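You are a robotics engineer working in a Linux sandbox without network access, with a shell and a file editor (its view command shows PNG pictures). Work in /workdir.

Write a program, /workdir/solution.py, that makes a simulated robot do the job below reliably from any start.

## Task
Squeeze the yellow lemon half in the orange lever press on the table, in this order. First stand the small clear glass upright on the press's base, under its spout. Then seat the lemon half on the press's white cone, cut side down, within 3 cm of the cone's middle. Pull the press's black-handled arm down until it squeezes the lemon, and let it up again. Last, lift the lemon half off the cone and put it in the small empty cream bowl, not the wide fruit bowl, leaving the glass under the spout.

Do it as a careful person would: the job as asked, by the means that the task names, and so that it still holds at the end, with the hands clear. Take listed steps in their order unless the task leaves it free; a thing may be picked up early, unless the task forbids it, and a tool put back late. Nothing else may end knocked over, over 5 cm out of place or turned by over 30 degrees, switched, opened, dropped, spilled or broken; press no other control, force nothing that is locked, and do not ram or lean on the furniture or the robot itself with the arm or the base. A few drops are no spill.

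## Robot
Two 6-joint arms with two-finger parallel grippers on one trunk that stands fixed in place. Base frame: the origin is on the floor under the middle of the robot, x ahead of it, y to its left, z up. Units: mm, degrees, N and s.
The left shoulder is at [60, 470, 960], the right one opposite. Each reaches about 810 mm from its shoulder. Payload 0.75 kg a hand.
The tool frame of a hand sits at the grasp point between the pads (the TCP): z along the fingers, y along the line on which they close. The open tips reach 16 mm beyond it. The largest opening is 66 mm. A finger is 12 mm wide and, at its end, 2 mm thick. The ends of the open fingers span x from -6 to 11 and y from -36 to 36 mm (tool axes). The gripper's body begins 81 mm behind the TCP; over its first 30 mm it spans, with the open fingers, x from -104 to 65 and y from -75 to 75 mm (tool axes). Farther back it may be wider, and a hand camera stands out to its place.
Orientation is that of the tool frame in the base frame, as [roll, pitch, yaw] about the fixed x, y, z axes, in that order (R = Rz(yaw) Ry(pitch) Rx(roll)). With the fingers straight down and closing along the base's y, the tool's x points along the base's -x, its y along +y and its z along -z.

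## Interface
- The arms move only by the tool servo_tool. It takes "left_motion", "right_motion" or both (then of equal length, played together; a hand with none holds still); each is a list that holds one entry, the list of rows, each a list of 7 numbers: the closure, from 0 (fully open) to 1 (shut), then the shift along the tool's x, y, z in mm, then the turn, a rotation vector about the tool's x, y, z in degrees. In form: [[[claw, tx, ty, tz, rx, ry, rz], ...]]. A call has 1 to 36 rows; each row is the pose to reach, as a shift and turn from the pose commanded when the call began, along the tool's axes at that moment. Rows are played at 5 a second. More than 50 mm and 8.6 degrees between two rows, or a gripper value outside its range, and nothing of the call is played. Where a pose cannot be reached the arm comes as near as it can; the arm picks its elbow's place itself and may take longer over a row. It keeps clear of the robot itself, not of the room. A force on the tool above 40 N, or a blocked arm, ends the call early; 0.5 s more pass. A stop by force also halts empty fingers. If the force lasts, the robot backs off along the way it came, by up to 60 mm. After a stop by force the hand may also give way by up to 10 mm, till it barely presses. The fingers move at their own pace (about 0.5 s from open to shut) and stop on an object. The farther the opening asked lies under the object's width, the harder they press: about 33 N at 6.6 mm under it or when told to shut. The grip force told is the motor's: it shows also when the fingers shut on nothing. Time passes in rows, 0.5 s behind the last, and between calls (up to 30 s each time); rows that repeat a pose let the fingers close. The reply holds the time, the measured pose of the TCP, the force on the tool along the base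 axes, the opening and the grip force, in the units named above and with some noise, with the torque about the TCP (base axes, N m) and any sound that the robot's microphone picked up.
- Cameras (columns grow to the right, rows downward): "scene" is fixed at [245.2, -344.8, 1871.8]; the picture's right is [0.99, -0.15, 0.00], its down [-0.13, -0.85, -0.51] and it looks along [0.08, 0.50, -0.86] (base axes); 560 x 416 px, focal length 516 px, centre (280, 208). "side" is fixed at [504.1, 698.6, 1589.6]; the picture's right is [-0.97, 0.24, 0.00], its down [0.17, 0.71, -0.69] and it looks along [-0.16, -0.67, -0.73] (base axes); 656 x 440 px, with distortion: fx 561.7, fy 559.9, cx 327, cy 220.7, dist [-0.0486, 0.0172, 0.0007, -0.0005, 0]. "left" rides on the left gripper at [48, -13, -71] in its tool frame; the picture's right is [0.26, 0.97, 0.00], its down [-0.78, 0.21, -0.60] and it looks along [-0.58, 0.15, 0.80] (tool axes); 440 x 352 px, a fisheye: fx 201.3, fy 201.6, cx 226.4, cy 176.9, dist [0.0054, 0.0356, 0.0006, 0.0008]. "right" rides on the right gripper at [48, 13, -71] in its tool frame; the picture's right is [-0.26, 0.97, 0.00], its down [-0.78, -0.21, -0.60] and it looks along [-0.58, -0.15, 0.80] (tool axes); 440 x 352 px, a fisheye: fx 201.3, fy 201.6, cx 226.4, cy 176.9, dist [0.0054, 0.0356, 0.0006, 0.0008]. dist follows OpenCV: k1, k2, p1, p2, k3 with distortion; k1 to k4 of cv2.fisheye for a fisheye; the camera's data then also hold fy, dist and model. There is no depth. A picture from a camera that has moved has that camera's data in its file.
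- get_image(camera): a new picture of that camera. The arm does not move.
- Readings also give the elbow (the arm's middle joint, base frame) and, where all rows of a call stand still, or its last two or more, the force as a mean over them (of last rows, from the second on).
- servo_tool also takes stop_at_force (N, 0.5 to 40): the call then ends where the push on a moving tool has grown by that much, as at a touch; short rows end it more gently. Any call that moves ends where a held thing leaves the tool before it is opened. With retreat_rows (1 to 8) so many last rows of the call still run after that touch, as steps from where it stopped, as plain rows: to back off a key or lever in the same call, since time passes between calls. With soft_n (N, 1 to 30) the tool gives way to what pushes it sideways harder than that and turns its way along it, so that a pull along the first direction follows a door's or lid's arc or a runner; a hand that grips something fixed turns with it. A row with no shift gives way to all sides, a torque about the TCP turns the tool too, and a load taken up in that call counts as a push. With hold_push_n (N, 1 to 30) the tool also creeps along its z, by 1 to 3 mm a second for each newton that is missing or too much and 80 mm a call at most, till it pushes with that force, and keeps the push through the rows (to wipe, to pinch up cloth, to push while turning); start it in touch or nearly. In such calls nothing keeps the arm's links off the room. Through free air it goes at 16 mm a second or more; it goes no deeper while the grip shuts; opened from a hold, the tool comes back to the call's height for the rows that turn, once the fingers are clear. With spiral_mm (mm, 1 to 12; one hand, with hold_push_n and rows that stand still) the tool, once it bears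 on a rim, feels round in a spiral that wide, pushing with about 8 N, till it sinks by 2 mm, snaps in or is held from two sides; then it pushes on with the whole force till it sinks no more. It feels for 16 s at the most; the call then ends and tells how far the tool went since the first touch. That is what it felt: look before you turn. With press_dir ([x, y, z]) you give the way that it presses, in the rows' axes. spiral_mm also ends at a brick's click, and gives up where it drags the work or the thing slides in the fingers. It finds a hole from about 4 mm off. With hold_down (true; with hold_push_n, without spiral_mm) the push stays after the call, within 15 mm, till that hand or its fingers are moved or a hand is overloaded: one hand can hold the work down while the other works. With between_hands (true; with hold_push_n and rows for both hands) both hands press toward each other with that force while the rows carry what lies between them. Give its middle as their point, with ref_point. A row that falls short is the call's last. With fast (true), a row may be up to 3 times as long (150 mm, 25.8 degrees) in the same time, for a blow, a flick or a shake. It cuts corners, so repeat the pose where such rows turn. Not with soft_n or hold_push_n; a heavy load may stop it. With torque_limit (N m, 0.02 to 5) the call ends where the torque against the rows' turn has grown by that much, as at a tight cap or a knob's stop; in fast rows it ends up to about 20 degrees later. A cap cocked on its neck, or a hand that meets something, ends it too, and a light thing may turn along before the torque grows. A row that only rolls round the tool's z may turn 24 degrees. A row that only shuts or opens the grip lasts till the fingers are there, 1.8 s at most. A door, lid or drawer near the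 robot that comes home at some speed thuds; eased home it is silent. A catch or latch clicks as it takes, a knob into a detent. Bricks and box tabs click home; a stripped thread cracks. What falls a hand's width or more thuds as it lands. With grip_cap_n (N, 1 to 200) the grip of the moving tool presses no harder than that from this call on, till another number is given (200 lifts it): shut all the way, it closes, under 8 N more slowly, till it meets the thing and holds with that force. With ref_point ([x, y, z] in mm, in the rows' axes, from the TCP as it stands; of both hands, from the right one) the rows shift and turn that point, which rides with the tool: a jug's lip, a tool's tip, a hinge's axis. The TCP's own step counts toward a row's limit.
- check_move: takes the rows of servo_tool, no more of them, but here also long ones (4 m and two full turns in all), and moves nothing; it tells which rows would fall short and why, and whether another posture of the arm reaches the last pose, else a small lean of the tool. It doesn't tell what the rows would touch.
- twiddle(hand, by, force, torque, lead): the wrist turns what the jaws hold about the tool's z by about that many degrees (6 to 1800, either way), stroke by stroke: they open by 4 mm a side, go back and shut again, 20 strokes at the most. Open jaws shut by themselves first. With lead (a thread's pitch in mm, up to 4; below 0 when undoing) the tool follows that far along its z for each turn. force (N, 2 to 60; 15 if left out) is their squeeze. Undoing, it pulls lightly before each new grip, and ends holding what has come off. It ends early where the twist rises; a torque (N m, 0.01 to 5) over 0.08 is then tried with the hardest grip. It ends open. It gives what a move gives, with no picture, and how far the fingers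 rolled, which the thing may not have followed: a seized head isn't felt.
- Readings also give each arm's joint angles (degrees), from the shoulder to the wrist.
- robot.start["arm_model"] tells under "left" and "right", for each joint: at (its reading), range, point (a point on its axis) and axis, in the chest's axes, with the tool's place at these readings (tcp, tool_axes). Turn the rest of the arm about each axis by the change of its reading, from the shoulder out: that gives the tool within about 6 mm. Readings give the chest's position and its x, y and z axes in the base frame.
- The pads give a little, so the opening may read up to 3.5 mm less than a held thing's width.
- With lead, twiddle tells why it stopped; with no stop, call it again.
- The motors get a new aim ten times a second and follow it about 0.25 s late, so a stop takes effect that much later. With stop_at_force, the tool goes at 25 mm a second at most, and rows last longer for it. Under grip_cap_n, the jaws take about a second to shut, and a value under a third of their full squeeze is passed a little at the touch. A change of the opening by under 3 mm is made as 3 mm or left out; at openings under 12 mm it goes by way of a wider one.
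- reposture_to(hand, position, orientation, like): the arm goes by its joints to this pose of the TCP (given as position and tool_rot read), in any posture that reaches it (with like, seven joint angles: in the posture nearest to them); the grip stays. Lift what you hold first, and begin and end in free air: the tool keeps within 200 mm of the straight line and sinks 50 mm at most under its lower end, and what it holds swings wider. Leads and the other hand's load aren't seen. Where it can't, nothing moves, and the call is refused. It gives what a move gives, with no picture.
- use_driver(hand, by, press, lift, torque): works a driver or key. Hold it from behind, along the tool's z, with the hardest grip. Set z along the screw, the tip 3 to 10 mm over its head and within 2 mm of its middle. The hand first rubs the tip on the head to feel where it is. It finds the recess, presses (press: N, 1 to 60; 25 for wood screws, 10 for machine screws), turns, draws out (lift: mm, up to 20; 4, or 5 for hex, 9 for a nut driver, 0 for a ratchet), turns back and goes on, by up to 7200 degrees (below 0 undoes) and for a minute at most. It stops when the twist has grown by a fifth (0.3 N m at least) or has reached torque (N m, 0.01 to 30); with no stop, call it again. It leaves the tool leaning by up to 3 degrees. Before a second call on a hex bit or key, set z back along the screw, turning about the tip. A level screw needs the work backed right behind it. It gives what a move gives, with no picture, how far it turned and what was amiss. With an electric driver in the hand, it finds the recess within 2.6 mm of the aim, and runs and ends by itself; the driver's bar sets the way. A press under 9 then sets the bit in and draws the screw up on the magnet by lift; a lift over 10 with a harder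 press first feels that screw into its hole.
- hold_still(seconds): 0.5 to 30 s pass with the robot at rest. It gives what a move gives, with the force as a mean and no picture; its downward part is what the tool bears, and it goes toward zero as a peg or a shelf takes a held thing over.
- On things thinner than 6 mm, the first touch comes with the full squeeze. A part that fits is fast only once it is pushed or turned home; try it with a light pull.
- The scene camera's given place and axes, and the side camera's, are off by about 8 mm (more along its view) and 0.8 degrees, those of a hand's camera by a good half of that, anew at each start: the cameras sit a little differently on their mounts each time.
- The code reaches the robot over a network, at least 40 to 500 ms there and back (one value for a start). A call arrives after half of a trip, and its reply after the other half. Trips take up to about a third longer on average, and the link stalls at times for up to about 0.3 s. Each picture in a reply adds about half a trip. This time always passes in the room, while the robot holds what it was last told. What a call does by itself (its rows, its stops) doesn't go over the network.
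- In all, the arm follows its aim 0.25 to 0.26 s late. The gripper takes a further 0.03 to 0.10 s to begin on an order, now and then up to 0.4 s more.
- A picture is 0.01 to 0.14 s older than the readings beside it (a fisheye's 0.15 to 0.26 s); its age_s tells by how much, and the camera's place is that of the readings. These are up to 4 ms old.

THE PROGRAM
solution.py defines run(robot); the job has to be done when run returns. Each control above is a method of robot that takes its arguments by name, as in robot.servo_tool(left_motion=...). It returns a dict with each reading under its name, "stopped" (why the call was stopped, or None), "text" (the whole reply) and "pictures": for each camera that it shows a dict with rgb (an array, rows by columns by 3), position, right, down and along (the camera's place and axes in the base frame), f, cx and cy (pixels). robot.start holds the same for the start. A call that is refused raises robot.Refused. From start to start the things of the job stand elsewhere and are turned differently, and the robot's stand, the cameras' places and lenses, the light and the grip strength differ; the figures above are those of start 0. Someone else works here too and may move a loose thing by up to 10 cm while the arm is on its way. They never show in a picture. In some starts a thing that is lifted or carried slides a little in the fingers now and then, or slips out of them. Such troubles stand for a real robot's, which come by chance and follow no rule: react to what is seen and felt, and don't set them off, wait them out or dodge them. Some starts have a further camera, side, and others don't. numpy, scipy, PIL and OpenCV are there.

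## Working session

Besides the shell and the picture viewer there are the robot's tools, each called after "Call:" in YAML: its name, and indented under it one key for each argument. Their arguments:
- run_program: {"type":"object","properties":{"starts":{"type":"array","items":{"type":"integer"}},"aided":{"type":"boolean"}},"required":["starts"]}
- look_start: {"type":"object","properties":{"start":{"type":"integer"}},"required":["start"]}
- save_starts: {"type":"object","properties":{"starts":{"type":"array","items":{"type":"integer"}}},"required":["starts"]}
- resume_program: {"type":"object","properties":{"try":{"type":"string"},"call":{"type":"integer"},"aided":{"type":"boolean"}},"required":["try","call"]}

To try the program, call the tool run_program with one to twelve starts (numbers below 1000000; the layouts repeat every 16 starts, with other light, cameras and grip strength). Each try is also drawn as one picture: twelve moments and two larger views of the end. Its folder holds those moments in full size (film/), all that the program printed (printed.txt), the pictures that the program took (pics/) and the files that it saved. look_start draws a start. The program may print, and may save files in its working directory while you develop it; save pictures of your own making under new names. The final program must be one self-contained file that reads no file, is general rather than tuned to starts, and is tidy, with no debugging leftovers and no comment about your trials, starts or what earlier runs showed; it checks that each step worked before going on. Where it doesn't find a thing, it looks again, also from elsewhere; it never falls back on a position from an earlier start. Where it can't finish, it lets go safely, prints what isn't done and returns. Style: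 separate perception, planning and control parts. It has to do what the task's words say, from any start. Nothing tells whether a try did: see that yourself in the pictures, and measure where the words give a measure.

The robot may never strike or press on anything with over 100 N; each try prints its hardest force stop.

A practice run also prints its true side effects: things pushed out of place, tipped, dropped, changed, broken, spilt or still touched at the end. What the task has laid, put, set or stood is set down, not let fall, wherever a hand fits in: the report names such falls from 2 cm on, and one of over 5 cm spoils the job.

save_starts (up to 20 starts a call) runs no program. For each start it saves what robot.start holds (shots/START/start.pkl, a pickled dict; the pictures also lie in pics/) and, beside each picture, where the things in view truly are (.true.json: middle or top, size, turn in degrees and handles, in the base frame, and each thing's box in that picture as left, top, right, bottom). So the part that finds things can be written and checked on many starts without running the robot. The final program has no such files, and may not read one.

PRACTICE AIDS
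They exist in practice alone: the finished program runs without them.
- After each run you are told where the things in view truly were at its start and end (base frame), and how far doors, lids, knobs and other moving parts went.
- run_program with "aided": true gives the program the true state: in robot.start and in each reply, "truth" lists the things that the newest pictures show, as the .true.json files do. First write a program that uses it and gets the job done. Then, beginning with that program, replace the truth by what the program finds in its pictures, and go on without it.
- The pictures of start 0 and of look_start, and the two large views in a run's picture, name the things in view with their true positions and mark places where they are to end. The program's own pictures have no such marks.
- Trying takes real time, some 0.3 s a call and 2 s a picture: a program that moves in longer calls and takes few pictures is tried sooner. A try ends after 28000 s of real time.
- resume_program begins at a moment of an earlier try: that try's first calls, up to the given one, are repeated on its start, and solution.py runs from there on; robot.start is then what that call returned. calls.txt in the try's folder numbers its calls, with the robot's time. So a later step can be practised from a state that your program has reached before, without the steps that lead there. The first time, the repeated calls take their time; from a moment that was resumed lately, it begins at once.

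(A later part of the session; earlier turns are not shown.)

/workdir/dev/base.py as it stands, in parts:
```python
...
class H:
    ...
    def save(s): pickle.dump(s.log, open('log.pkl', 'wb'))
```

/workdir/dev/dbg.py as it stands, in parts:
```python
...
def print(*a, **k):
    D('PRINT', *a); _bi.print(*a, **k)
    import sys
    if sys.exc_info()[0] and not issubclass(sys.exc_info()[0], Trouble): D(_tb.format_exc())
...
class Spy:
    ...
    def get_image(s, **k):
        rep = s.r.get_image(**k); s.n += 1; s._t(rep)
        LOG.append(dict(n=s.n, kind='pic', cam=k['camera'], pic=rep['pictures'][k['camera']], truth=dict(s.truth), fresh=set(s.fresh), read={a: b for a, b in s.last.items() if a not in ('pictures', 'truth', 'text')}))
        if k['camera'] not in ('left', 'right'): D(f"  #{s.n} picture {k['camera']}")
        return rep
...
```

```bash
cd /workdir; ls runs/028_start4004 runs/028_start4004/film; ls runs | tail -30; cat dev/dbg.py; cat dev/res.py; cat dev/sab.py
```

```text
runs/028_start4004:
calls.txt
film
film.png
pics
printed.txt
solution.py

runs/028_start4004/film:
00_0s.png
01_44s.png
02_78s.png
03_115s.png
04_170s.png
05_206s.png
06_282s.png
07_349s.png
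08_453s.png
09_590s.png
10_657s.png
11_704s.png
026_start326
026_start327
026_start328
026_start329
026_start331
026_start335
027_start331
027_start346
027_start347
027_start348
027_start349
027_start350
027_start352
027_start356
027_start357
027_start359
027_start361
027_start363
028_start4000
028_start4001
028_start4002
028_start4003
028_start4004
028_start4005
028_start4006
028_start4007
028_start4008
028_start4009
028_start4010
028_start4011


# ---------------------------------------------------------------- development only
import pickle, time as _time, traceback as _tb, builtins as _bi
np.set_printoptions(precision=1, suppress=True, linewidth=220)
LOG = []; TXT = []; SPY = []
def D(*a): TXT.append(' '.join(map(str, a)))
def print(*a, **k):
    D('PRINT', *a); _bi.print(*a, **k)
    import sys
    if sys.exc_info()[0] and not issubclass(sys.exc_info()[0], Trouble): D(_tb.format_exc())
def _flush():
    pickle.dump(LOG, open('log.pkl', 'wb')); open('dbg.txt', 'w').write('\n'.join(TXT) + '\n')
def _rec(self, f):
    cam, o = self.scene(f.values)
    if LOG: LOG[-1].setdefault('fits', []).append((cam.project(o.points).astype(np.float32), f.shown, f.matched, f.values))
    return f
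_solve = EdgeFitter.solve; _refine = EdgeFitter.refine
EdgeFitter.solve = lambda self, *a, **k: _rec(self, _solve(self, *a, **k))
def _refine2(self, v, exact=False):
    f = _refine(self, v, exact)
    if exact and LOG:
        if np.any(v) and LOG[-1].get('fits'): LOG[-1]['coarse'] = LOG[-1]['fits'].pop()
        _rec(self, f)
    return f
EdgeFitter.refine = _refine2
def _cnt():
    f = LOG[-1]['fits'][-1]; return f'{f[2].sum()}/{f[1].sum()}'
class Spy:
    def __init__(s, r): s.r = r; s.start = r.start; s.Refused = r.Refused; s.truth = {}; s.n = 0; s.last = r.start; s._t(r.start); SPY.append(s)
    def _t(s, rep):
        tr = rep.get('truth'); s.fresh = set()
        for t in (tr['things'] if isinstance(tr, dict) else tr) if tr else []: s.truth[t['name']] = t; s.fresh.add(t['name'])
    def servo_tool(s, **k):
        rep = s.r.servo_tool(**k); s.n += 1; s.last = rep
        h = 'left' if 'left_motion' in k else 'right'
        LOG.append(dict(n=s.n, kind='move', args=k, read={a: b for a, b in rep.items() if a not in ('pictures', 'truth')}))
        extra = ' '.join(l for l in rep['text'].split('\n') if not l.startswith(('left_', 'right_', 'chest', 'clock', 'left joints', 'right joints')))
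        who = [f.name for f in _tb.extract_stack() if f.name not in ('_send', 'follow', 'servo_tool')][-2:]
        D(f"  #{s.n} t={rep['clock']} {h[0]} {'.'.join(who)} r{len(k[h+'_motion'][0])} p={rep[h+'_position']} F={rep[h+'_wrist_force']} w={rep[h+'_grip_width']} gf={rep[h+'_grip_force']}", ('STOP ' + str(rep['stopped'])) if rep['stopped'] else '', ('EXTRA ' + extra[:200]) if extra.strip() else '')
        return rep
    def get_image(s, **k):
        rep = s.r.get_image(**k); s.n += 1; s._t(rep)
        LOG.append(dict(n=s.n, kind='pic', cam=k['camera'], pic=rep['pictures'][k['camera']], truth=dict(s.truth), fresh=set(s.fresh), read={a: b for a, b in s.last.items() if a not in ('pictures', 'truth', 'text')}))
        if k['camera'] not in ('left', 'right'): D(f"  #{s.n} picture {k['camera']}")
        return rep
    def __getattr__(s, a): return getattr(s.r, a)
def _true_press():
    T = SPY[0].truth
    if 'citrus press arm' not in T or 'juice spout stand' not in T: return None
    pv = np.array(T['citrus press arm']['pivot'][:2]); st = np.array(T['juice spout stand']['top'][:2]); u = unit(pv - st)
    return Pose(np.r_[(pv - 82 * u + st + 117 * u) / 2, 745.], turn(azimuth_of(u) * UP))
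_N = dict(glass=('juice glass', 45), lemon=('lemon half', 18), bowl=('dessert bowl', 25.7))
def _vs(view, name, p):
    P = _true_press(); n, h = _N[name]; t = SPY[0].truth.get(n)
    if P is None or t is None: return ''
    s = f"| true{'' if n in SPY[0].fresh else '(old)'} {t['centre']} tilt {t['tilt']}"
    if p is not None: s += f" err {P.then(view.press.inverse()).outward(p.outward(h * UP)) - t['centre']}"
    return s
_hv = HandView.__init__
def _hv2(self, eye, picture, opening, press, lemon):
    LOG[-1]['state'] = dict(nudge=eye.nudge.copy(), offsets=eye.offsets.copy(), cov=eye.covariance.copy(), shifts=list(eye.mount_shifts), fixed=eye.fixed_at, opening=opening, press=(press.position, press.axes), given=(eye.given_mount.position, eye.given_mount.axes), lemon=lemon and (lemon.position, lemon.axes))
    e0 = copy.copy(eye); e0.nudge = eye.nudge.copy()
    _hv(self, eye, picture, opening, press, lemon); T = SPY[0].truth; LOG[-1]['tool'] = (self.tool.position, self.tool.axes)
    D(f"  #{LOG[-1]['n']} view press={self.sees_press} {_cnt()} new={e0.pose(self.joints).nudge_to(self.tool)} tool={self.tool.position}", *([f"G{T['juice glass']['centre']}/{T['juice glass']['tilt']}"] if opening < 15 and 'juice glass' in T else []))
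HandView.__init__ = _hv2
_loc = HandView.locate
def _loc2(self, name, place, *a, **k):
    r = _loc(self, name, place, *a, **k)
    D(f"     locate {name} {_cnt()} shift={LOG[-1]['fits'][-1][3]} -> {r and r.position}", _vs(self, name, r)); return r
HandView.locate = _loc2
_lp = HandView.lemon_pose
def _lp2(self, guesses, *a, **k):
    n = len(LOG[-1].get('fits', [])); r = _lp(self, guesses, *a, **k); fw = forward_of(self.tool); lf = np.cross(UP, fw)
    if len(guesses) > 1: LOG[-1]['fits'][n:] = LOG[-1]['fits'][-1:]
    o = ''
    if r is not None:
        d = r.outward(LEMON_MIDDLE) - self.press.outward(CONE_TOP * UP + LEMON_MIDDLE)
        o = f"held {self.tool.inward(r.position)} lean f/l {np.degrees(np.arcsin([r.axes[:,2] @ fw, r.axes[:,2] @ lf]))} vs cone f/l/u {np.array([d @ fw, d @ lf, d[2]])}"
        LOG[-1]['lemon'] = (r.position, r.axes, fw)
    D(f"     lemon_pose x{len(guesses)} {_cnt()}", o or 'None', _vs(self, 'lemon', r)); return r
HandView.lemon_pose = _lp2
_ct = HandView.cone_top
def _ct2(self):
    r = _ct(self); fw = forward_of(self.tool); d = LOG[-1]['fits'][-1][3]; LOG[-1]['cone'] = r
    D(f"     cone_top {_cnt()} f/l/u {np.array([d @ fw, d @ np.cross(UP, fw), d[2]])}", 'None' if r is None else ''); return r
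HandView.cone_top = _ct2
def _wrap_plan(n):
    f = globals()[n]
    def g(*a, **k):
        r = f(*a, **k)
        if sum(x.name == 'g' for x in _tb.extract_stack()) == 1: D(f"PLAN {n} {r.merit:.2f}", *([f"tilt {r.grasp.tilt:.0f} y {r.grasp.tool.position[1]:.0f} az {r.azimuth:.0f}"] if r.grasp else []))
        return r
    globals()[n] = g
for _n in ('plan_glass_pick', 'plan_glass_carry', 'plan_lemon_pick', 'plan_lemon_seat', 'plan_lemon_lay', 'plan_lever'): _wrap_plan(_n)
def _wrap_step(c, n):
    f = getattr(c, n)
    def h(self, *a, **k):
        D('STEP', n, *[x for x in a if isinstance(x, str)]); LOG and LOG[-1].setdefault('steps', []).append(n)
        r = f(self, *a, **k); L = self.layout
        D('END', n, r, *([f'{x} {getattr(L, x) and getattr(L, x).position}' for x in ('press', 'glass', 'lemon', 'bowl')] if L else [])); return r
    h.__name__ = n; setattr(c, n, h)
for _n in ('look_around', 'stand_glass', 'seat_lemon', 'squeeze_lemon', 'bowl_lemon', '_shift_lemon', 'keep_glass_under_spout'): _wrap_step(Job, _n)
_wrap_step(Lookout, 'find_again'); _wrap_step(Handling, '_stroke')
_run = run
def run(robot):
    try: _run(Spy(robot))
    except Exception: D(_tb.format_exc()); raise
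    finally: _flush(); _bi.print('cpu', round(_time.process_time()), 'calls', len(LOG))
import pickle
def resumed(robot, chain, s):
    """A Job in the state after the given calls (chain of (run, last call))."""
    st = pickle.load(open(f'/workdir/shots/{s}/start.pkl', 'rb'))
    L = [e for run, call in chain for e in pickle.load(open(f'/workdir/runs/{run}/log.pkl', 'rb')) if e['n'] <= call]
    robot.start = st; job = Job(robot)
    for arm in job.arms:
        side = arm.side
        for e in L:
            if e['kind'] == 'move' and side + '_motion' in e['args']:
                row = e['args'][side + '_motion'][0][-1]; arm.aim = arm.aim.then(Pose(np.array(row[1:4]), turn(row[4:]))); arm.closure = row[0]
                q = arm.joints; arm._take(e['read']); arm.sense = np.where(abs(arm.joints - q) > 0.1, np.sign(arm.joints - q), arm.sense)
                if e['read']['stopped']: arm.aim = arm.read
            elif 'state' in e and e['cam'] == side:
                S = e['state']; arm.eye.mount_shifts = list(S['shifts'])
                if 'nudge' in S: arm.eye.nudge, arm.eye.offsets, arm.eye.covariance, arm.eye.fixed_at = S['nudge'].copy(), S['offsets'].copy(), S['cov'].copy(), S['fixed']
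    job.layout = job.lookout.layout = Layout(Pose(*S['press'])); job.handling = Handling(job.lookout)
    job.layout.glass = job.layout.stand
    return job
# development only: drops the lemon once during a carry, to practise the recovery
_travel = Arm.travel; _DROPS = []
def _travel2(self, goal, layout):
    if self.lemon is not None and not _DROPS and not self.lemon.overturned is None:
        rng = np.random.default_rng(int(abs(layout.press.position[0] * 1000)) % 100000)
        way = self.reach.free_way(self.joints, goal, *self._room_and_points(layout))
        spots = [s for s in layout.free_spots if Room(layout, ('table', 'lemon')).distances(s.position[None] + 15 * UP)[0] > 55 and np.linalg.norm((s.position - self.kinematics.shoulder)[:2]) < 600]
        spots.sort(key=lambda s: s.distance(layout.press))
        for k in rng.permutation(min(len(spots), 40)):
            pose = Pose(spots[k].position + 110 * UP, tool_axes(azimuth_of(spots[k].position - self.kinematics.shoulder) + rng.uniform(-30, 30), -70))
            if self.reach.merit([pose], *self._room_and_points(layout)) > 0.7:
                _DROPS.append(1); D('SABOTAGE', pose.position); _travel(self, pose, layout)
                self.closure = 0.3; held = self.lemon; self.closure = 0.0; self._send([self.aim] * 4); self.closure = 1.0; self._send([self.aim] * 4)
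                raise Trouble('sabotage')
    _travel(self, goal, layout)
Arm.travel = _travel2
```

```bash
cd /workdir; cp solution.py solution_v9_clean.py; cat > solution.py <<'EOF'
def run(robot):
    s = robot.start
    print(s['text'])
    def show(rep):
        tr = rep.get('truth')
        for t in (tr['things'] if isinstance(tr, dict) else tr) if tr else []:
            if t['name'] in ('juice glass','juice spout stand','citrus press arm'): print(t)
    show(s)
    for i in range(2):
        r = robot.get_image(camera='left'); show(r)
    r = robot.get_image(camera='scene'); show(r)
    r = robot.get_image(camera='side'); show(r)
EOF
python3 - <<'EOF'
from PIL import Image
ims=[Image.open(f'/workdir/runs/028_start4004/pics/{n}.png').convert('RGB') for n in ('007_left','010_left','015_left','024_left')]
W=Image.new('RGB',(1320,1056))
for i,im in enumerate(ims): W.paste(im.resize((660,528)),((i%2)*660,(i//2)*528))
W.save('/workdir/v/m.png')
EOF
```

```text
(no output)
```

Call:
resume_program:
  try: "028_start4004"
  call: 13
  aided: true

```text
start 4004: the program ran to its end; ended at 40 s after 4 calls; force stops 0; side effects: juice glass tipped; juice glass is still touched; picture: runs/029_start4004/film.png
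truly, at the start (base frame, mm): juice glass middle [420.0, -39.0, 790.0], turned 37.0 degrees; juice spout stand top [411.0, 109.0, 760.0], turned -93.0 degrees; lemon half middle [316.0, -77.0, 763.0], turned 99.0 degrees; citrus press middle [489.0, 106.0, 858.0], turned -93.0 degrees; citrus press arm middle [566.0, 102.0, 1098.0], turned to -0.0 degrees (shut 0.0, open 78.0); dessert bowl middle [333.0, 269.0, 771.0], turned -102.0 degrees; carrot baby food jar lid middle [330.0, 510.0, 808.0], turned -90.0 degrees; carrot baby food jar middle [330.0, 510.0, 778.0], turned -90.0 degrees; toddler spoon middle [330.0, 400.0, 748.0], turned 102.0 degrees; letter block middle [330.0, -290.0, 765.0], turned 90.0 degrees
truly, at the end (base frame, mm): juice glass middle [229.0, -52.0, 776.0], turned 40.0 degrees; juice spout stand top [411.0, 109.0, 760.0], turned -93.0 degrees; lemon half middle [316.0, -77.0, 763.0], turned 99.0 degrees; citrus press middle [489.0, 106.0, 858.0], turned -93.0 degrees; citrus press arm middle [566.0, 102.0, 1098.0], turned to -0.0 degrees (shut 0.0, open 78.0); dessert bowl middle [333.0, 269.0, 771.0], turned -102.0 degrees; reamer cone middle [528.0, 104.0, 914.0], slid to -0.0 (shut 0.0, open 4.0); letter block middle [330.0, -160.0, 765.0], turned 124.0 degrees; citrus press cord middle [629.0, 105.0, 758.0]; letter block middle [355.0, -225.0, 765.0], turned 107.0 degrees; toddler spoon middle [330.0, 400.0, 748.0], turned 102.0 degrees; citrus press plug middle [690.0, 130.0, 759.0], turned -91.0 degrees; place mat middle [610.0, -169.0, 746.0], its own corners [[743.0, -327.0, 746.0], [728.0, -9.0, 746.0], [485.0, -14.0, 746.0], [500.0, -332.0, 746.0]], 100% lying open; crayon middle [551.0, -219.0, 752.0], turned 87.0 degrees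; letter block middle [330.0, -290.0, 765.0], turned 90.0 degrees; apple middle [626.0, 350.0, 784.0], turned 90.0 degrees
truly, parts that move: citrus press arm turns from 0 (shut) to 78 (open) degrees: -0 at the start, -0 to -0 on the way, -0 at the end; reamer cone slides from 0 (shut) to 4 (open) mm: -0 at the start, -0 to -0 on the way, -0 at the end
he tool's z of: [280.0, -70.0]
chest position: [-0.2, 0.1, 960.0]
chest axes: [[1.0, 0.0, 0.0], [0.0, 1.0, 0.0], [0.0, 0.0, 1.0]]
stopped in row 14 (left hand): the held thing left the tool; the commanded pose is now the measured one
{'name': 'juice glass', 'centre': [319.0, 14.0, 778.0], 'size': [68.0, 66.0, 90.0], 'yaw': -147.0, 'tilt': 85, 'foot_top_z': [728.0, 827.0]}
{'name': 'juice spout stand', 'top': [411.0, 109.0, 760.0], 'size': [80.0, 80.0], 'yaw': -93.0}
{'name': 'citrus press arm', 'centre': [566.0, 102.0, 1098.0], 'handles': [[545.0, 103.0, 1178.0]], 'moves': 'turns', 'axis': [-0.05, -1.0, 0.0], 'pivot': [610.0, 100.0, 976.0], 'now': -0.0, 'shut_open': [0.0, 78.0]}
{'name': 'juice glass', 'centre': [296.0, 2.0, 776.0], 'size': [68.0, 66.0, 90.0], 'yaw': -147.0, 'tilt': 87, 'foot_top_z': [732.0, 821.0]}
{'name': 'juice spout stand', 'top': [411.0, 109.0, 760.0], 'size': [80.0, 80.0], 'yaw': -93.0}
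{'name': 'citrus press arm', 'centre': [566.0, 102.0, 1098.0], 'handles': [[545.0, 103.0, 1178.0]], 'moves': 'turns', 'axis': [-0.05, -1.0, 0.0], 'pivot': [610.0, 100.0, 976.0], 'now': -0.0, 'shut_open': [0.0, 78.0]}
{'name': 'juice glass', 'centre': [262.0, -22.0, 776.0], 'size': [68.0, 66.0, 90.0], 'yaw': 79.0, 'tilt': 87, 'foot_top_z': [738.0, 815.0]}
{'name': 'juice spout stand', 'top': [411.0, 109.0, 760.0], 'size': [80.0, 80.0], 'yaw': -93.0}
{'name': 'citrus press arm', 'centre': [566.0, 102.0, 1098.0], 'handles': [[545.0, 103.0, 1178.0]], 'moves': 'turns', 'axis': [-0.05, -1.0, 0.0], 'pivot': [610.0, 100.0, 976.0], 'now': -0.0, 'shut_open': [0.0, 78.0]}
{'name': 'juice glass', 'centre': [235.0, -45.0, 776.0], 'size': [68.0, 66.0, 90.0], 'yaw': 43.0, 'tilt': 87, 'foot_top_z': [730.0, 822.0]}
{'name': 'juice spout stand', 'top': [411.0, 109.0, 760.0], 'size': [80.0, 80.0], 'yaw': -93.0}
{'name': 'citrus press arm', 'centre': [566.0, 102.0, 1098.0], 'handles': [[545.0, 103.0, 1178.0]], 'moves': 'turns', 'axis': [-0.05, -1.0, 0.0], 'pivot': [610.0, 100.0, 976.0], 'now': -0.0, 'shut_open': [0.0, 78.0]}
{'name': 'juice glass', 'centre': [229.0, -52.0, 776.0], 'size': [68.0, 66.0, 90.0], 'yaw': 40.0, 'tilt': 87, 'foot_top_z': [739.0, 813.0]}
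{'name': 'juice spout stand', 'top': [411.0, 109.0, 760.0], 'size': [80.0, 80.0], 'yaw': -93.0}
{'name': 'citrus press arm', 'centre': [566.0, 102.0, 1098.0], 'handles': [[545.0, 103.0, 1178.0]], 'moves': 'turns', 'axis': [-0.05, -1.0, 0.0], 'pivot': [610.0, 100.0, 976.0], 'now': -0.0, 'shut_open': [0.0, 78.0]}
```

View /workdir/v/m.png

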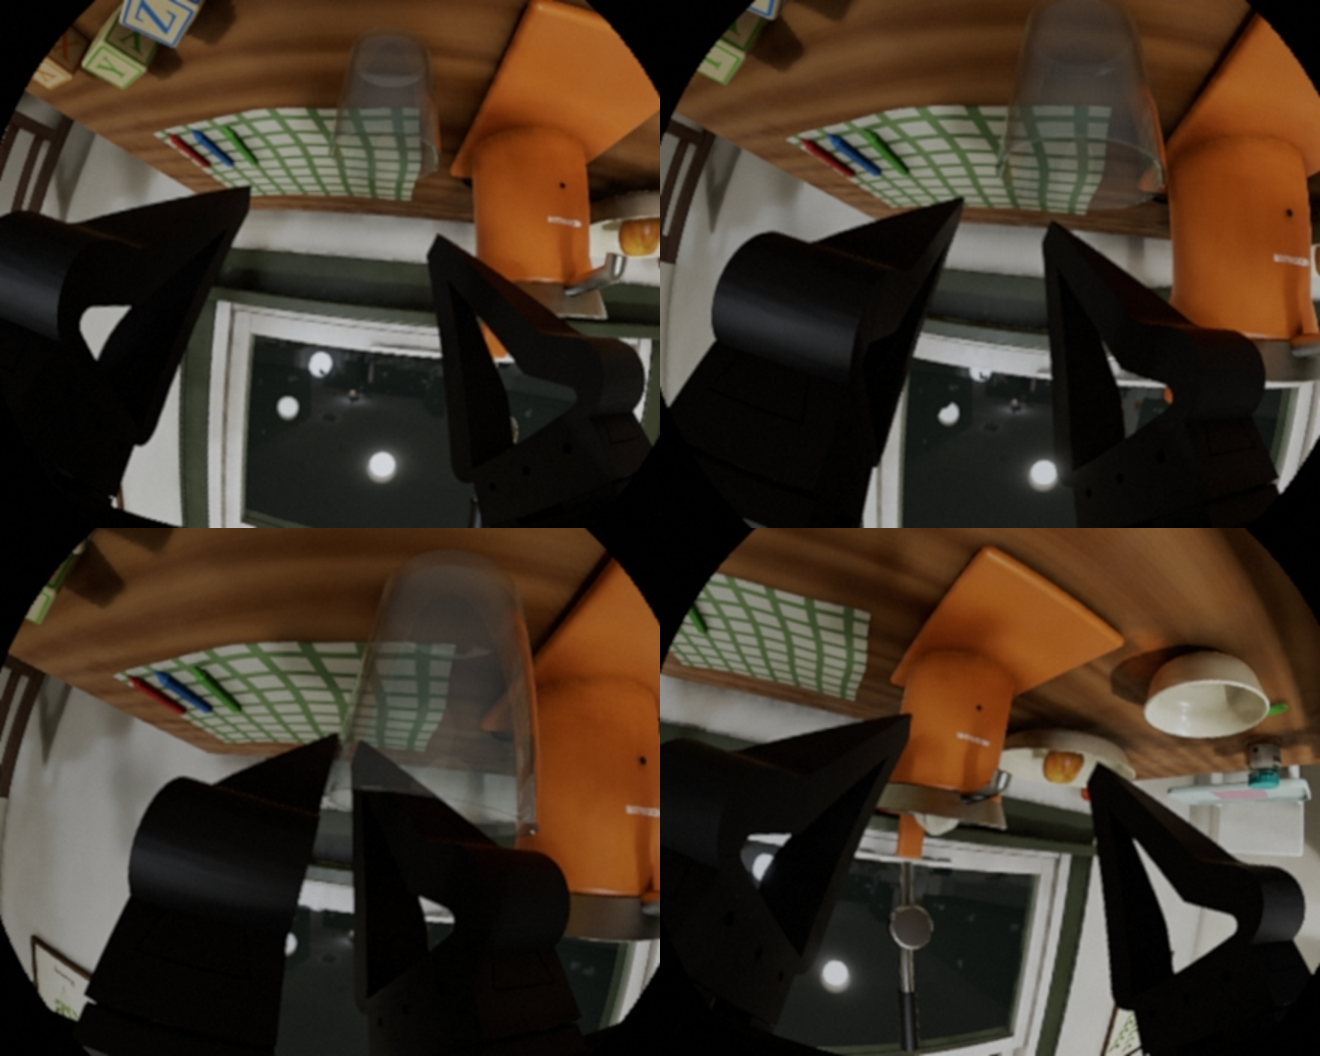

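```bash
cd /workdir; cat runs/029_start4004/printed.txt | head -30; grep -l "held thing left" runs/*/dbg.txt runs/*/printed.txt | head -50; grep -h "held thing left" runs/*/dbg.txt | cut -c1-200 | grep -v PRINT
```

```text
clock: 38.8
left_position: [355.7, 82.9, 862.7]
left_tool_rot: [177.4, 45.5, 160.6]
left_wrist_force: [-1.5, 0.6, -2.0]
left_ft_torque: [-0.01, -0.11, 0.03]
left_grip_width: 0.0
left_grip_force: 23.6
left_joint angles: [65.5, 22.5, 0.0, 112.3, -72.5, 34.8, 106.0]
left_elbow: [130.2, 315.0, 1214.0]
right_position: [300.6, -469.9, 1158.3]
right_tool_rot: [179.9, -0.3, 179.7]
right_wrist_force: [1.2, 0.2, 1.8]
right_ft_torque: [-0.01, -0.05, 0.01]
right_grip_width: 66.0
right_grip_force: 0.1
right_joint angles: [-0.1, -19.3, 0.0, 90.8, 0.1, 108.8, 0.2]
right_elbow: [17.0, -469.8, 1263.0]
left joints allow a turn about the tool's z of: [280.0, -70.0]
chest position: [-0.2, 0.1, 960.0]
chest axes: [[1.0, 0.0, 0.0], [0.0, 1.0, 0.0], [0.0, 0.0, 1.0]]
stopped in row 14 (left hand): the held thing left the tool; the commanded pose is now the measured one
{'name': 'juice glass', 'centre': [319.0, 14.0, 778.0], 'size': [68.0, 66.0, 90.0], 'yaw': -147.0, 'tilt': 85, 'foot_top_z': [728.0, 827.0]}
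{'name': 'juice spout stand', 'top': [411.0, 109.0, 760.0], 'size': [80.0, 80.0], 'yaw': -93.0}
{'name': 'citrus press arm', 'centre': [566.0, 102.0, 1098.0], 'handles': [[545.0, 103.0, 1178.0]], 'moves': 'turns', 'axis': [-0.05, -1.0, 0.0], 'pivot': [610.0, 100.0, 976.0], 'now': -0.0, 'shut_open': [0.0, 78.0]}
{'name': 'juice glass', 'centre': [296.0, 2.0, 776.0], 'size': [68.0, 66.0, 90.0], 'yaw': -147.0, 'tilt': 87, 'foot_top_z': [732.0, 821.0]}
{'name': 'juice spout stand', 'top': [411.0, 109.0, 760.0], 'size': [80.0, 80.0], 'yaw': -93.0}
{'name': 'citrus press arm', 'centre': [566.0, 102.0, 1098.0], 'handles': [[545.0, 103.0, 1178.0]], 'moves': 'turns', 'axis': [-0.05, -1.0, 0.0], 'pivot': [610.0, 100.0, 976.0], 'now': -0.0, 'shut_open': [0.0, 78.0]}
{'name': 'juice glass', 'centre': [262.0, -22.0, 776.0], 'size': [68.0, 66.0, 90.0], 'yaw': 79.0, 'tilt': 87, 'foot_top_z': [738.0, 815.0]}
{'name': 'juice spout stand', 'top': [411.0, 109.0, 760.0], 'size': [80.0, 80.0], 'yaw': -93.0}
{'name': 'citrus press arm', 'centre': [566.0, 102.0, 1098.0], 'handles': [[545.0, 103.0, 1178.0]], 'moves': 'turns', 'axis': [-0.05, -1.0, 0.0], 'pivot': [610.0, 100.0, 976.0], 'now': -0.0, 'shut_open': [0.0, 78.0]}
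runs/013_start3/dbg.txt
runs/014_start7/dbg.txt
runs/015_start27/dbg.txt
runs/019_start33/dbg.txt
runs/019_start34/dbg.txt
runs/022_start3/dbg.txt
runs/027_start359/dbg.txt
runs/013_start3/printed.txt
runs/014_start7/printed.txt
runs/015_start27/printed.txt
runs/019_start33/printed.txt
runs/019_start34/printed.txt
runs/022_start3/printed.txt
runs/027_start359/printed.txt
runs/028_start4004/printed.txt
runs/028_start4005/printed.txt
runs/028_start4006/printed.txt
runs/028_start4007/printed.txt
runs/029_start4004/printed.txt
  #106 t=251.1 l _surveys.travel r17 p=[457.6, 458.6, 1043.7] F=[-2.7, 0.1, -2.5] w=0.0 gf=4.4 STOP stopped in row 12 (left hand): the held thing left the tool; the commanded pose is now the measured 
  #60 t=134.9 l seat_lemon.travel r20 p=[346.8, 458.5, 1114.7] F=[3.3, -1.1, 3.5] w=0.0 gf=0.1 STOP stopped in row 4 (left hand): the held thing left the tool; the commanded pose is now the measured o
  #11 t=45.3 l carry_glass.move r9 p=[509.0, -91.6, 896.3] F=[-7.2, 11.5, -0.5] w=0.0 gf=25.5 STOP stopped in row 8 (left hand): the held thing left the tool; the commanded pose is now the measured on
  #35 t=97.0 l seat_lemon.travel r30 p=[362.1, 67.2, 924.1] F=[-1.1, 1.2, -0.3] w=9.7 gf=0.1 STOP stopped in row 16 (left hand): the held thing left the tool; the commanded pose is now the measured on
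  #33 t=72.7 l take_lemon.move r6 p=[298.3, 19.3, 801.3] F=[-3.4, 2.5, 9.3] w=21.0 gf=1.3 STOP stopped in row 6 (left hand): the held thing left the tool; the commanded pose is now the measured one EX
  #34 t=332.6 l run.move r6 p=[497.3, 523.9, 759.1] F=[4.4, 0.8, 1.4] w=49.0 gf=5.0 STOP stopped in row 6 (left hand): the held thing left the tool; the commanded pose is now the measured one EXTRA st
<run_path>.Trouble: the left arm was stopped: stopped in row 6 (left hand): the held thing left the tool; the commanded pose is now the measured one
  #48 t=115.6 l take_lemon.move r7 p=[465.4, 442.0, 792.0] F=[-1.6, -1.3, 0.1] w=21.8 gf=0.6 STOP stopped in row 7 (left hand): the held thing left the tool; the commanded pose is now the measured one
```

```bash
cd /workdir; for s in 4005 4006 4007; do echo == $s; cat runs/028_start$s/printed.txt | cut -c1-150; done; awk '{printf "%s:%s:%s ", $1,$2,substr($4,1,1)}' runs/028_start4007/calls.txt; echo; ls runs/028_start4007/pics/*.png | xargs -n1 basename | tr '\n' ' '
```

```text
== 4005
seat_lemon: the left arm was stopped: stopped in row 5 (left hand): the held thing left the tool; the commanded pose is now the measured one
== 4006
seat_lemon: the left arm was stopped: stopped in row 6 (left hand): the held thing left the tool; the commanded pose is now the measured one
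seat_lemon: the left hand cannot get at the lemon
== 4007
bowl_lemon: the lemon is not where it was
bowl_lemon: the left arm was stopped: stopped in row 27 (left hand): the held thing left the tool; the commanded pose is now the measured one
bowl_lemon: the lemon lies otherwise than planned
bowl_lemon: the left arm was stopped: stopped in row 15 (left hand): the held thing left the tool; the commanded pose is now the measured one
bowl_lemon: the lemon lies otherwise than planned
bowl_lemon: the lemon lies otherwise than planned
bowl_lemon: the lemon lies otherwise than planned
bowl_lemon: the left arm was stopped: stopped in row 15 (left hand): the held thing left the tool; the commanded pose is now the measured one
bowl_lemon: the lemon lies otherwise than planned
bowl_lemon: the lemon lies otherwise than planned
Not done: put the lemon half in the small bowl; leave the glass under the spout (the lemon lies otherwise than planned).
1:0.2:g 2:4.7:s 3:4.8:g 4:26.2:s 5:26.3:g 6:28.3:s 7:30.2:s 8:30.4:g 9:33.1:s 10:35.8:s 11:37.4:s 12:37.6:g 13:42.0:s 14:42.2:g 15:43.7:s 16:43.8:g 17:46.2:s 18:46.4:g 19:48.9:s 20:49.8:s 21:51.4:s 22:53.7:s 23:55.4:s 24:56.9:s 25:57.1:g 26:67.2:s 27:69.0:s 28:69.2:g 29:71.8:s 30:71.9:g 31:74.6:s 32:76.7:s 33:78.8:s 34:79.0:g 35:82.5:s 36:82.7:g 37:85.9:s 38:88.7:s 39:89.6:s 40:91.1:s 41:95.4:s 42:95.6:g 43:101.8:s 44:102.0:g 45:104.4:s 46:104.5:g 47:107.1:s 48:109.4:s 49:111.5:s 50:111.7:g 51:116.5:s 52:116.6:g 53:119.4:s 54:119.6:g 55:122.7:s 56:122.8:g 57:126.1:s 58:126.3:g 59:129.4:s 60:129.6:g 61:132.7:s 62:132.9:g 63:136.1:s 64:136.3:g 65:139.4:s 66:139.6:g 67:141.5:s 68:141.7:g 69:143.0:s 70:144.3:s 71:146.6:s 72:148.9:s 73:149.1:g 74:153.5:s 75:153.7:g 76:159.8:s 77:163.5:s 78:163.7:g 79:166.3:s 80:166.4:g 81:171.1:s 82:174.8:s 83:176.1:s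 84:177.4:s 85:178.7:s 86:179.9:s 87:181.2:s 88:182.6:s 89:184.7:s 90:188.6:s 91:190.3:s 92:192.2:s 93:192.3:g 94:202.6:s 95:205.5:s 96:205.7:g 97:208.1:s 98:208.2:g 99:211.4:s 100:211.6:g 101:214.8:s 102:214.9:g 103:218.8:s 104:219.0:g 105:228.0:s 106:228.1:g 107:232.5:s 108:232.6:g 109:235.7:s 110:235.9:g 111:239.0:s 112:239.2:g 113:241.5:s 114:244.0:s 115:246.1:s 116:246.2:g 117:253.8:s 118:255.7:s 119:257.4:s 120:260.1:s 121:260.3:g 122:266.0:s 123:266.2:g 124:267.3:g 125:276.0:s 126:276.2:g 127:281.7:s 128:281.9:g 129:293.4:s 130:295.3:s 131:301.5:s 132:306.3:s 133:309.0:s 134:309.2:g 135:312.0:s 136:312.1:g 137:314.9:s 138:317.2:s 139:319.8:s 140:320.0:g 141:326.6:s 142:331.6:s 143:334.7:s 144:334.9:g 145:338.3:s 146:341.2:s 147:343.1:s 148:347.0:s 149:348.9:s 150:350.6:s 151:355.3:s 152:355.5:g 153:362.7:s 154:362.9:g 155:375.6:s 156:377.3:s 157:377.5:g 158:385.3:s 159:385.5:g 160:399.9:s 161:403.8:s 162:405.8:s 163:406.0:g 164:408.6:s 165:408.8:g 166:411.3:s 167:411.4:g 168:414.2:s 169:416.3:s 170:418.7:s 171:420.8:s 172:420.9:g 173:429.6:s 174:432.3:s 175:432.4:g 176:435.9:s 177:438.8:s 178:440.7:s 179:444.2:s 180:445.1:s 181:446.6:s 182:451.1:s 183:451.3:g 184:460.0:s 185:460.2:g 186:481.8:s 187:482.0:g 188:484.6:s 189:484.8:g 190:487.3:s 191:487.4:g 192:490.7:s 193:492.8:s 194:494.9:s 195:497.0:s 196:497.1:g 197:504.0:s 198:504.3:g 199:508.3:s 200:511.2:s 201:513.0:s 202:517.5:s 203:519.7:s 204:521.4:s 205:528.1:s 206:528.3:g 207:536.4:s 208:536.5:g 209:538.2:g 210:551.5:s 211:551.7:g 212:568.1:s 213:568.2:g 214:571.4:s 215:571.6:g 216:574.1:s 217:576.5:s 218:578.5:s 219:578.9:g 220:588.6:s 221:592.1:s 222:592.3:g 223:595.9:s 224:598.6:s 225:600.5:s 226:604.8:s 227:605.7:s 228:607.2:s 229:611.7:s 230:611.9:g 231:624.5:s 232:630.0:s 233:630.1:g 234:635.0:s 235:636.3:s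 
000_left.png 000_right.png 000_scene.png 000_side.png 001_scene.png 003_left.png 006_left.png 009_left.png 014_left.png 017_left.png 019_left.png 021_left.png 030_left.png 034_left.png 036_left.png 041_left.png 044_left.png 052_left.png 055_left.png 057_left.png 062_left.png 065_left.png 067_left.png 070_left.png 072_left.png 075_left.png 077_left.png 079_left.png 082_left.png 084_left.png 090_left.png 093_left.png 097_left.png 099_left.png 114_left.png 118_left.png 120_left.png 122_left.png 125_left.png 127_left.png 130_left.png 132_left.png 134_left.png 136_left.png 141_left.png 147_left.png 149_scene.png 150_side.png 152_right.png 155_right.png 162_left.png 164_left.png 169_left.png 173_left.png 182_left.png 185_scene.png 188_left.png 191_left.png 196_left.png 198_left.png 200_left.png 205_left.png 209_left.png 217_left.png 220_left.png 222_left.png 225_left.png 227_left.png 232_left.png 234_left.png 243_left.png 245_scene.png 246_side.png 248_left.png 251_left.png 253_left.png 257_left.png 260_left.png 269_left.png 272_left.png 
```

```bash
cd /workdir; sed -n 1,200p src/b_perc.py
```

```text
# ======================================================================================
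# Perception: cameras, outlines and fitting
# ======================================================================================

ORANGE, WHITE, YELLOW, GREY, DARK = range(5)


class Camera:
    """A picture together with the lens and the pose that it was taken with."""

    def __init__(self, picture):
        self.rgb = np.asarray(picture["rgb"]).astype(np.float32)
        left, _, right = np.linalg.svd(np.array([picture[k] for k in ("right", "down", "along")], float).T)
        self.pose = Pose(np.array(picture["position"], float), left @ right)
        self.focal = np.array([picture["f"], picture.get("fy", picture["f"])], float)
        self.centre = np.array([picture["cx"], picture["cy"]], float)
        self.fisheye = picture.get("model") == "fisheye"
        self.dist = np.r_[np.asarray(picture.get("dist", []), float), np.zeros(5)]
        red, green, blue = np.moveaxis(self.rgb, 2, 0)
        shadow_gain = np.clip(200 / (cv2.blur(self.rgb.max(2), (5, 5)) + 20), 1.0, 2.2)
        self.channels = np.stack([red - green, 0.5 * blue, 0.7 * shadow_gain * (2 * green - red - blue),
                                  300 * (1 - (red - blue) / (red + blue + 20)), -self.rgb.max(2)])
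        self.lit = cv2.blur(self.rgb.max(2), (3, 3)) > 24

    def at(self, pose):
        moved = copy.copy(self)
        moved.pose = pose
        return moved

    def project(self, points):
        x, y, z = np.moveaxis(self.pose.inward(points), -1, 0)
        k = self.dist
        if self.fisheye:
            radius = np.hypot(x, y) + 1e-9
            angle = np.minimum(np.arctan2(radius, z), 1.6)
            scale = angle * np.polyval([k[3], k[2], k[1], k[0], 1.0], angle ** 2) / radius
            x, y = x * scale, y * scale
        else:
            x, y = np.clip(x / np.maximum(z, 1.0), -1.5, 1.5), np.clip(y / np.maximum(z, 1.0), -1.5, 1.5)
            square = x * x + y * y
            scale = np.polyval([k[4], k[1], k[0], 1.0], square)
            x, y = (x * scale + 2 * k[2] * x * y + k[3] * (square + 2 * x * x),
                    y * scale + 2 * k[3] * x * y + k[2] * (square + 2 * y * y))
        return np.stack([x, y], -1) * self.focal + self.centre

    def frames(self, pixels, margin=4):
        """Which pixels lie in the picture, and in the image circle of a fisheye."""
        height, width = self.lit.shape
        inside = np.all((pixels > margin) & (pixels < [width - 1 - margin, height - 1 - margin]), -1)
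        if self.fisheye:
            inside &= np.linalg.norm((pixels - self.centre) / self.focal, axis=-1) < 1.08
        return inside

    def look_up(self, image, pixels):
        rows = np.clip(np.rint(pixels[..., 1]).astype(int), 0, image.shape[0] - 1)
        columns = np.clip(np.rint(pixels[..., 0]).astype(int), 0, image.shape[1] - 1)
        return image[rows, columns]


@dataclass
class Outline:
    """Samples of a thing's visible edges; each sample's channel is higher inside than outside."""
    points: np.ndarray
    tangents: np.ndarray
    outwards: np.ndarray
    channels: np.ndarray
    shown: np.ndarray

    @staticmethod
    def join(parts):
        return Outline(*(np.concatenate([getattr(part, name) for part in parts])
                         for name in ("points", "tangents", "outwards", "channels", "shown")))

    def placed(self, pose):
        return Outline(pose.outward(self.points), self.tangents @ pose.axes.T,
                       self.outwards @ pose.axes.T, self.channels, self.shown.copy())


def straight_edge(start, end, count, outward, channel, shown=True):
    along = unit(np.subtract(end, start, dtype=float))
    return Outline(np.linspace(start, end, count), np.tile(along, (count, 1)),
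                   np.tile(np.asarray(outward, float), (count, 1)), np.full(count, channel), np.full(count, shown))


def round_edge(radius, height, count, channel):
    radial = heading_ring(count)
    return Outline(radius * radial + height * UP, np.cross(UP, radial), radial,
                   np.full(count, channel), np.full(count, True))


def heading_ring(count):
    angles = np.arange(count) * 2 * np.pi / count
    return np.c_[np.cos(angles), np.sin(angles), np.zeros(count)]


def cone_flanks(low, high, eye, count, channel):
    """The two silhouette lines of an upright cone between the circles (radius, height)."""
    radius = low[0] + (high[0] - low[0]) * (eye[2] - low[1]) / (high[1] - low[1])
    ratio = radius / (np.hypot(eye[0], eye[1]) + 1e-6)
    spread = np.degrees(np.arccos(np.clip(ratio, -1, 1)))
    sides = [heading(azimuth_of(eye) + sign * spread) for sign in (-1, 1)]
    return [straight_edge(low[0] * side + low[1] * UP, high[0] * side + high[1] * UP, count, side, channel,
                          abs(ratio) < 0.9) for side in sides]


def facing(outline, eye):
    """Positive where an edge's outward side is turned to the eye."""
    return np.sum(outline.outwards * unit(eye - outline.points), 1)


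def press_outline(eye):
    """The press in its own frame, seen from eye."""
    top, side = PLATE_EDGE, PLATE_SIDE
    plate = Outline.join([
        straight_edge([PLATE_FRONT, 8 - side, top], [PLATE_FRONT, side - 8, top], 16, [-1, 0, 0], ORANGE),
        straight_edge([PLATE_FRONT + 8, -side, top], [PLATE_BACK - 8, -side, top], 22, [0, -1, 0], ORANGE),
        straight_edge([PLATE_FRONT + 8, side, top], [PLATE_BACK - 8, side, top], 22, [0, 1, 0], ORANGE)])
    plate.shown = np.sum(plate.outwards * (eye - plate.points), 1) < 0.35 * (eye[2] - top)

    body = Outline.join(cone_flanks((BODY_LOW_RADIUS, 30.0), (BODY_HIGH_RADIUS, 120.0), eye, 10, ORANGE))
    behind = body.points + (body.points - eye) * ((body.points[:, 2] - top) / np.maximum(
        eye[2] - body.points[:, 2], 1.0))[:, None]
    body.shown &= (np.abs(behind[:, 1]) > side) | (behind[:, 0] > PLATE_BACK)

    distance = np.hypot(eye[0], eye[1])
    band = round_edge(BAND_RADIUS, BAND_TOP, 40, ORANGE)
    band.shown = ((band.outwards @ eye > 0.5 * distance) & (np.abs(band.points[:, 1]) > 14)
                  & (eye[2] - BAND_TOP < 1.2 * (distance - 66)))
    band.outwards[:] = UP

    post = []
    for sign in (-1, 1):
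        x = POST_BACK if sign * eye[1] > POST_SIDE else POST_FRONT
        outward = [1 if x == POST_BACK else -1 if -sign * eye[1] > POST_SIDE else 0, sign, 0]
        post.append(straight_edge([x, sign * POST_SIDE, 180], [x, sign * POST_SIDE, POST_TOP - 7], 8, outward, ORANGE))

    rest = Outline.join([plate, body, band] + post)
    rest.shown &= ~behind_press(rest.points, eye)
    return Outline.join([rest, disc_outline(eye, 48)])


def disc_outline(eye, count=96):
    """The white disc under the cone, in the press's frame: its far top edge and its near bottom edge."""
    disc = round_edge(DISC_RADIUS, DISC_TOP, count, WHITE)
    disc.points[facing(disc, eye) > 0, 2] = DISC_BOTTOM
    distance = np.hypot(eye[0], eye[1]) + 1e-6
    slope = (eye[2] - DISC_TOP) / distance
    disc.shown = (slope > 0.2) & ((disc.outwards @ eye > -0.3 * distance) | (slope > 0.7))
    return disc


def behind_press(points, eye):
    """Which points (in the press's frame) its round body hides from eye."""
    ray = points[:, None] + np.linspace(0.01, 0.9, 40)[None, :, None] * (eye - points)[:, None]
    radius = np.interp(ray[..., 2], [14, 15, 125, 151, FUNNEL_TOP, FUNNEL_TOP + 1, CONE_TOP],
                       [0, 54, 54, 61, 71, 22, 0])
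    return np.any(np.hypot(ray[..., 0], ray[..., 1]) < radius, 1)


def glass_outline(eye):
    """The flanks, the far rim and the pale inner floor, which shows better than the foot."""
    floor, rim = round_edge(GLASS_FLOOR_RADIUS, GLASS_FLOOR, 32, GREY), round_edge(GLASS_RIM, GLASS_HEIGHT, 28, GREY)
    rim.shown = facing(rim, eye) < 0.05
    flanks = cone_flanks((GLASS_FOOT - 1, 12.0), (GLASS_RIM - 1, GLASS_HEIGHT), eye, 14, GREY)
    return Outline.join(flanks + [floor, rim])


def lemon_outline(eye, squash=0.0, count=60):
    """Half an ellipsoid standing on its cut face; a grip narrows it by squash along its y."""
    size, eye = np.array([LEMON_RADIUS, LEMON_RADIUS - squash / 2, LEMON_HEIGHT - RIND_EDGE]), eye - RIND_EDGE * UP
    distance = np.linalg.norm(eye / size)
    toward = eye / size / distance
    across = unit(np.cross(toward, UP) + 1e-9)
    angles = np.arange(count)[:, None] * 2 * np.pi / count
    radial = across * np.cos(angles) + np.cross(across, toward) * np.sin(angles)
    normals = toward / distance + np.sqrt(max(1 - distance ** -2, 0.0)) * radial
    dome = Outline(normals * size, np.cross(toward, radial), normals, np.full(count, YELLOW), normals[:, 2] > 0.05)
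    cut = round_edge(1.0, 0.0, count, YELLOW)
    cut.points *= size
    flesh = round_edge(FLESH_RADIUS, -0.6, count // 2, WHITE)
    flesh.outwards *= -1
    flesh.shown[:] = unit(eye)[2] < -0.45
    if unit(eye)[2] < -0.25:        # the cut face shows, with its ring of pith
        cut.channels[:] = WHITE
    else:
        cut.shown = facing(cut, eye) > 0.08
        cut.outwards = np.tile(-UP, (count, 1)) if eye[2] < 30 else cut.outwards - UP
    return Outline.join([dome, cut, flesh]).placed(Pose(RIND_EDGE * UP))


def bowl_outline(eye):
    rim = round_edge(BOWL_RADIUS, BOWL_HEIGHT, 48, WHITE)
    rim.shown = facing(rim, eye) < 0.35
    return rim


def finger_outline(opening):
    """The edges of both fingertips in the tool's frame."""
    edges = []
    for sign in (-1, 1):
```

```bash
cd /workdir; cat > dev/vp.py <<'EOF'
import sys
from PIL import Image, ImageDraw
run, cols, scale, names = sys.argv[1], int(sys.argv[2]), float(sys.argv[3]), sys.argv[4:]
w,h=int(440*scale),int(352*scale)
W=Image.new('RGB',(w*cols,h*((len(names)+cols-1)//cols)))
import glob
for i,n in enumerate(names):
    f=glob.glob(f'/workdir/runs/{run}/pics/{int(n):03d}_*.png')[0]
    im=Image.open(f).convert('RGB').resize((w,h)); 
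    if 'scene' not in f and 'side' not in f: im=im.rotate(180)
    ImageDraw.Draw(im).text((4,4),n,fill=(255,0,255)); W.paste(im,((i%cols)*w,(i//cols)*h))
W.save('/workdir/v/m.png')
EOF
python3 dev/vp.py 028_start4007 4 0.9 136 141 147 149 162 164 169 173 182 188 191 196 205 209 217 222
```

```text
(no output)
```

View /workdir/v/m.png

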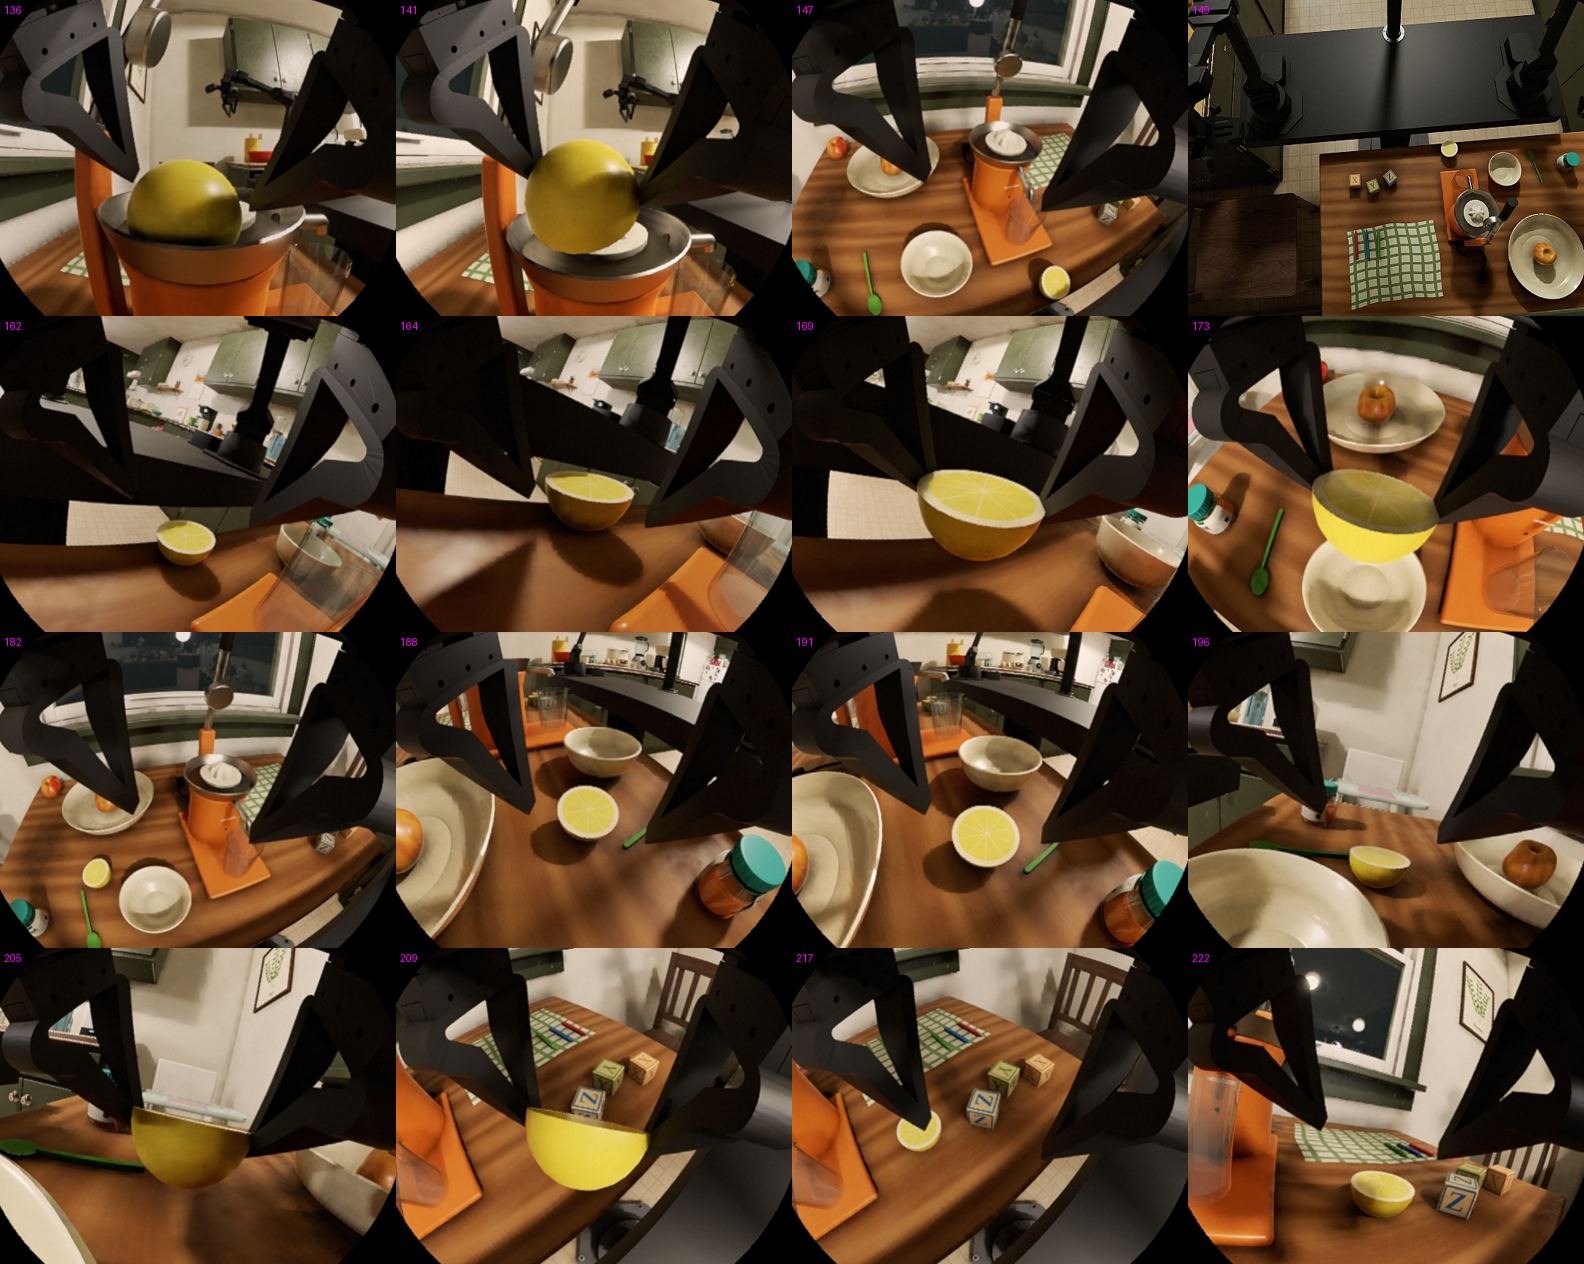

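Call:
save_starts:
  starts: [4007]

```text
shots/4007: start.pkl, pics/000_scene.true.json, pics/000_right.true.json, pics/000_left.true.json, pics/000_side.true.json
```

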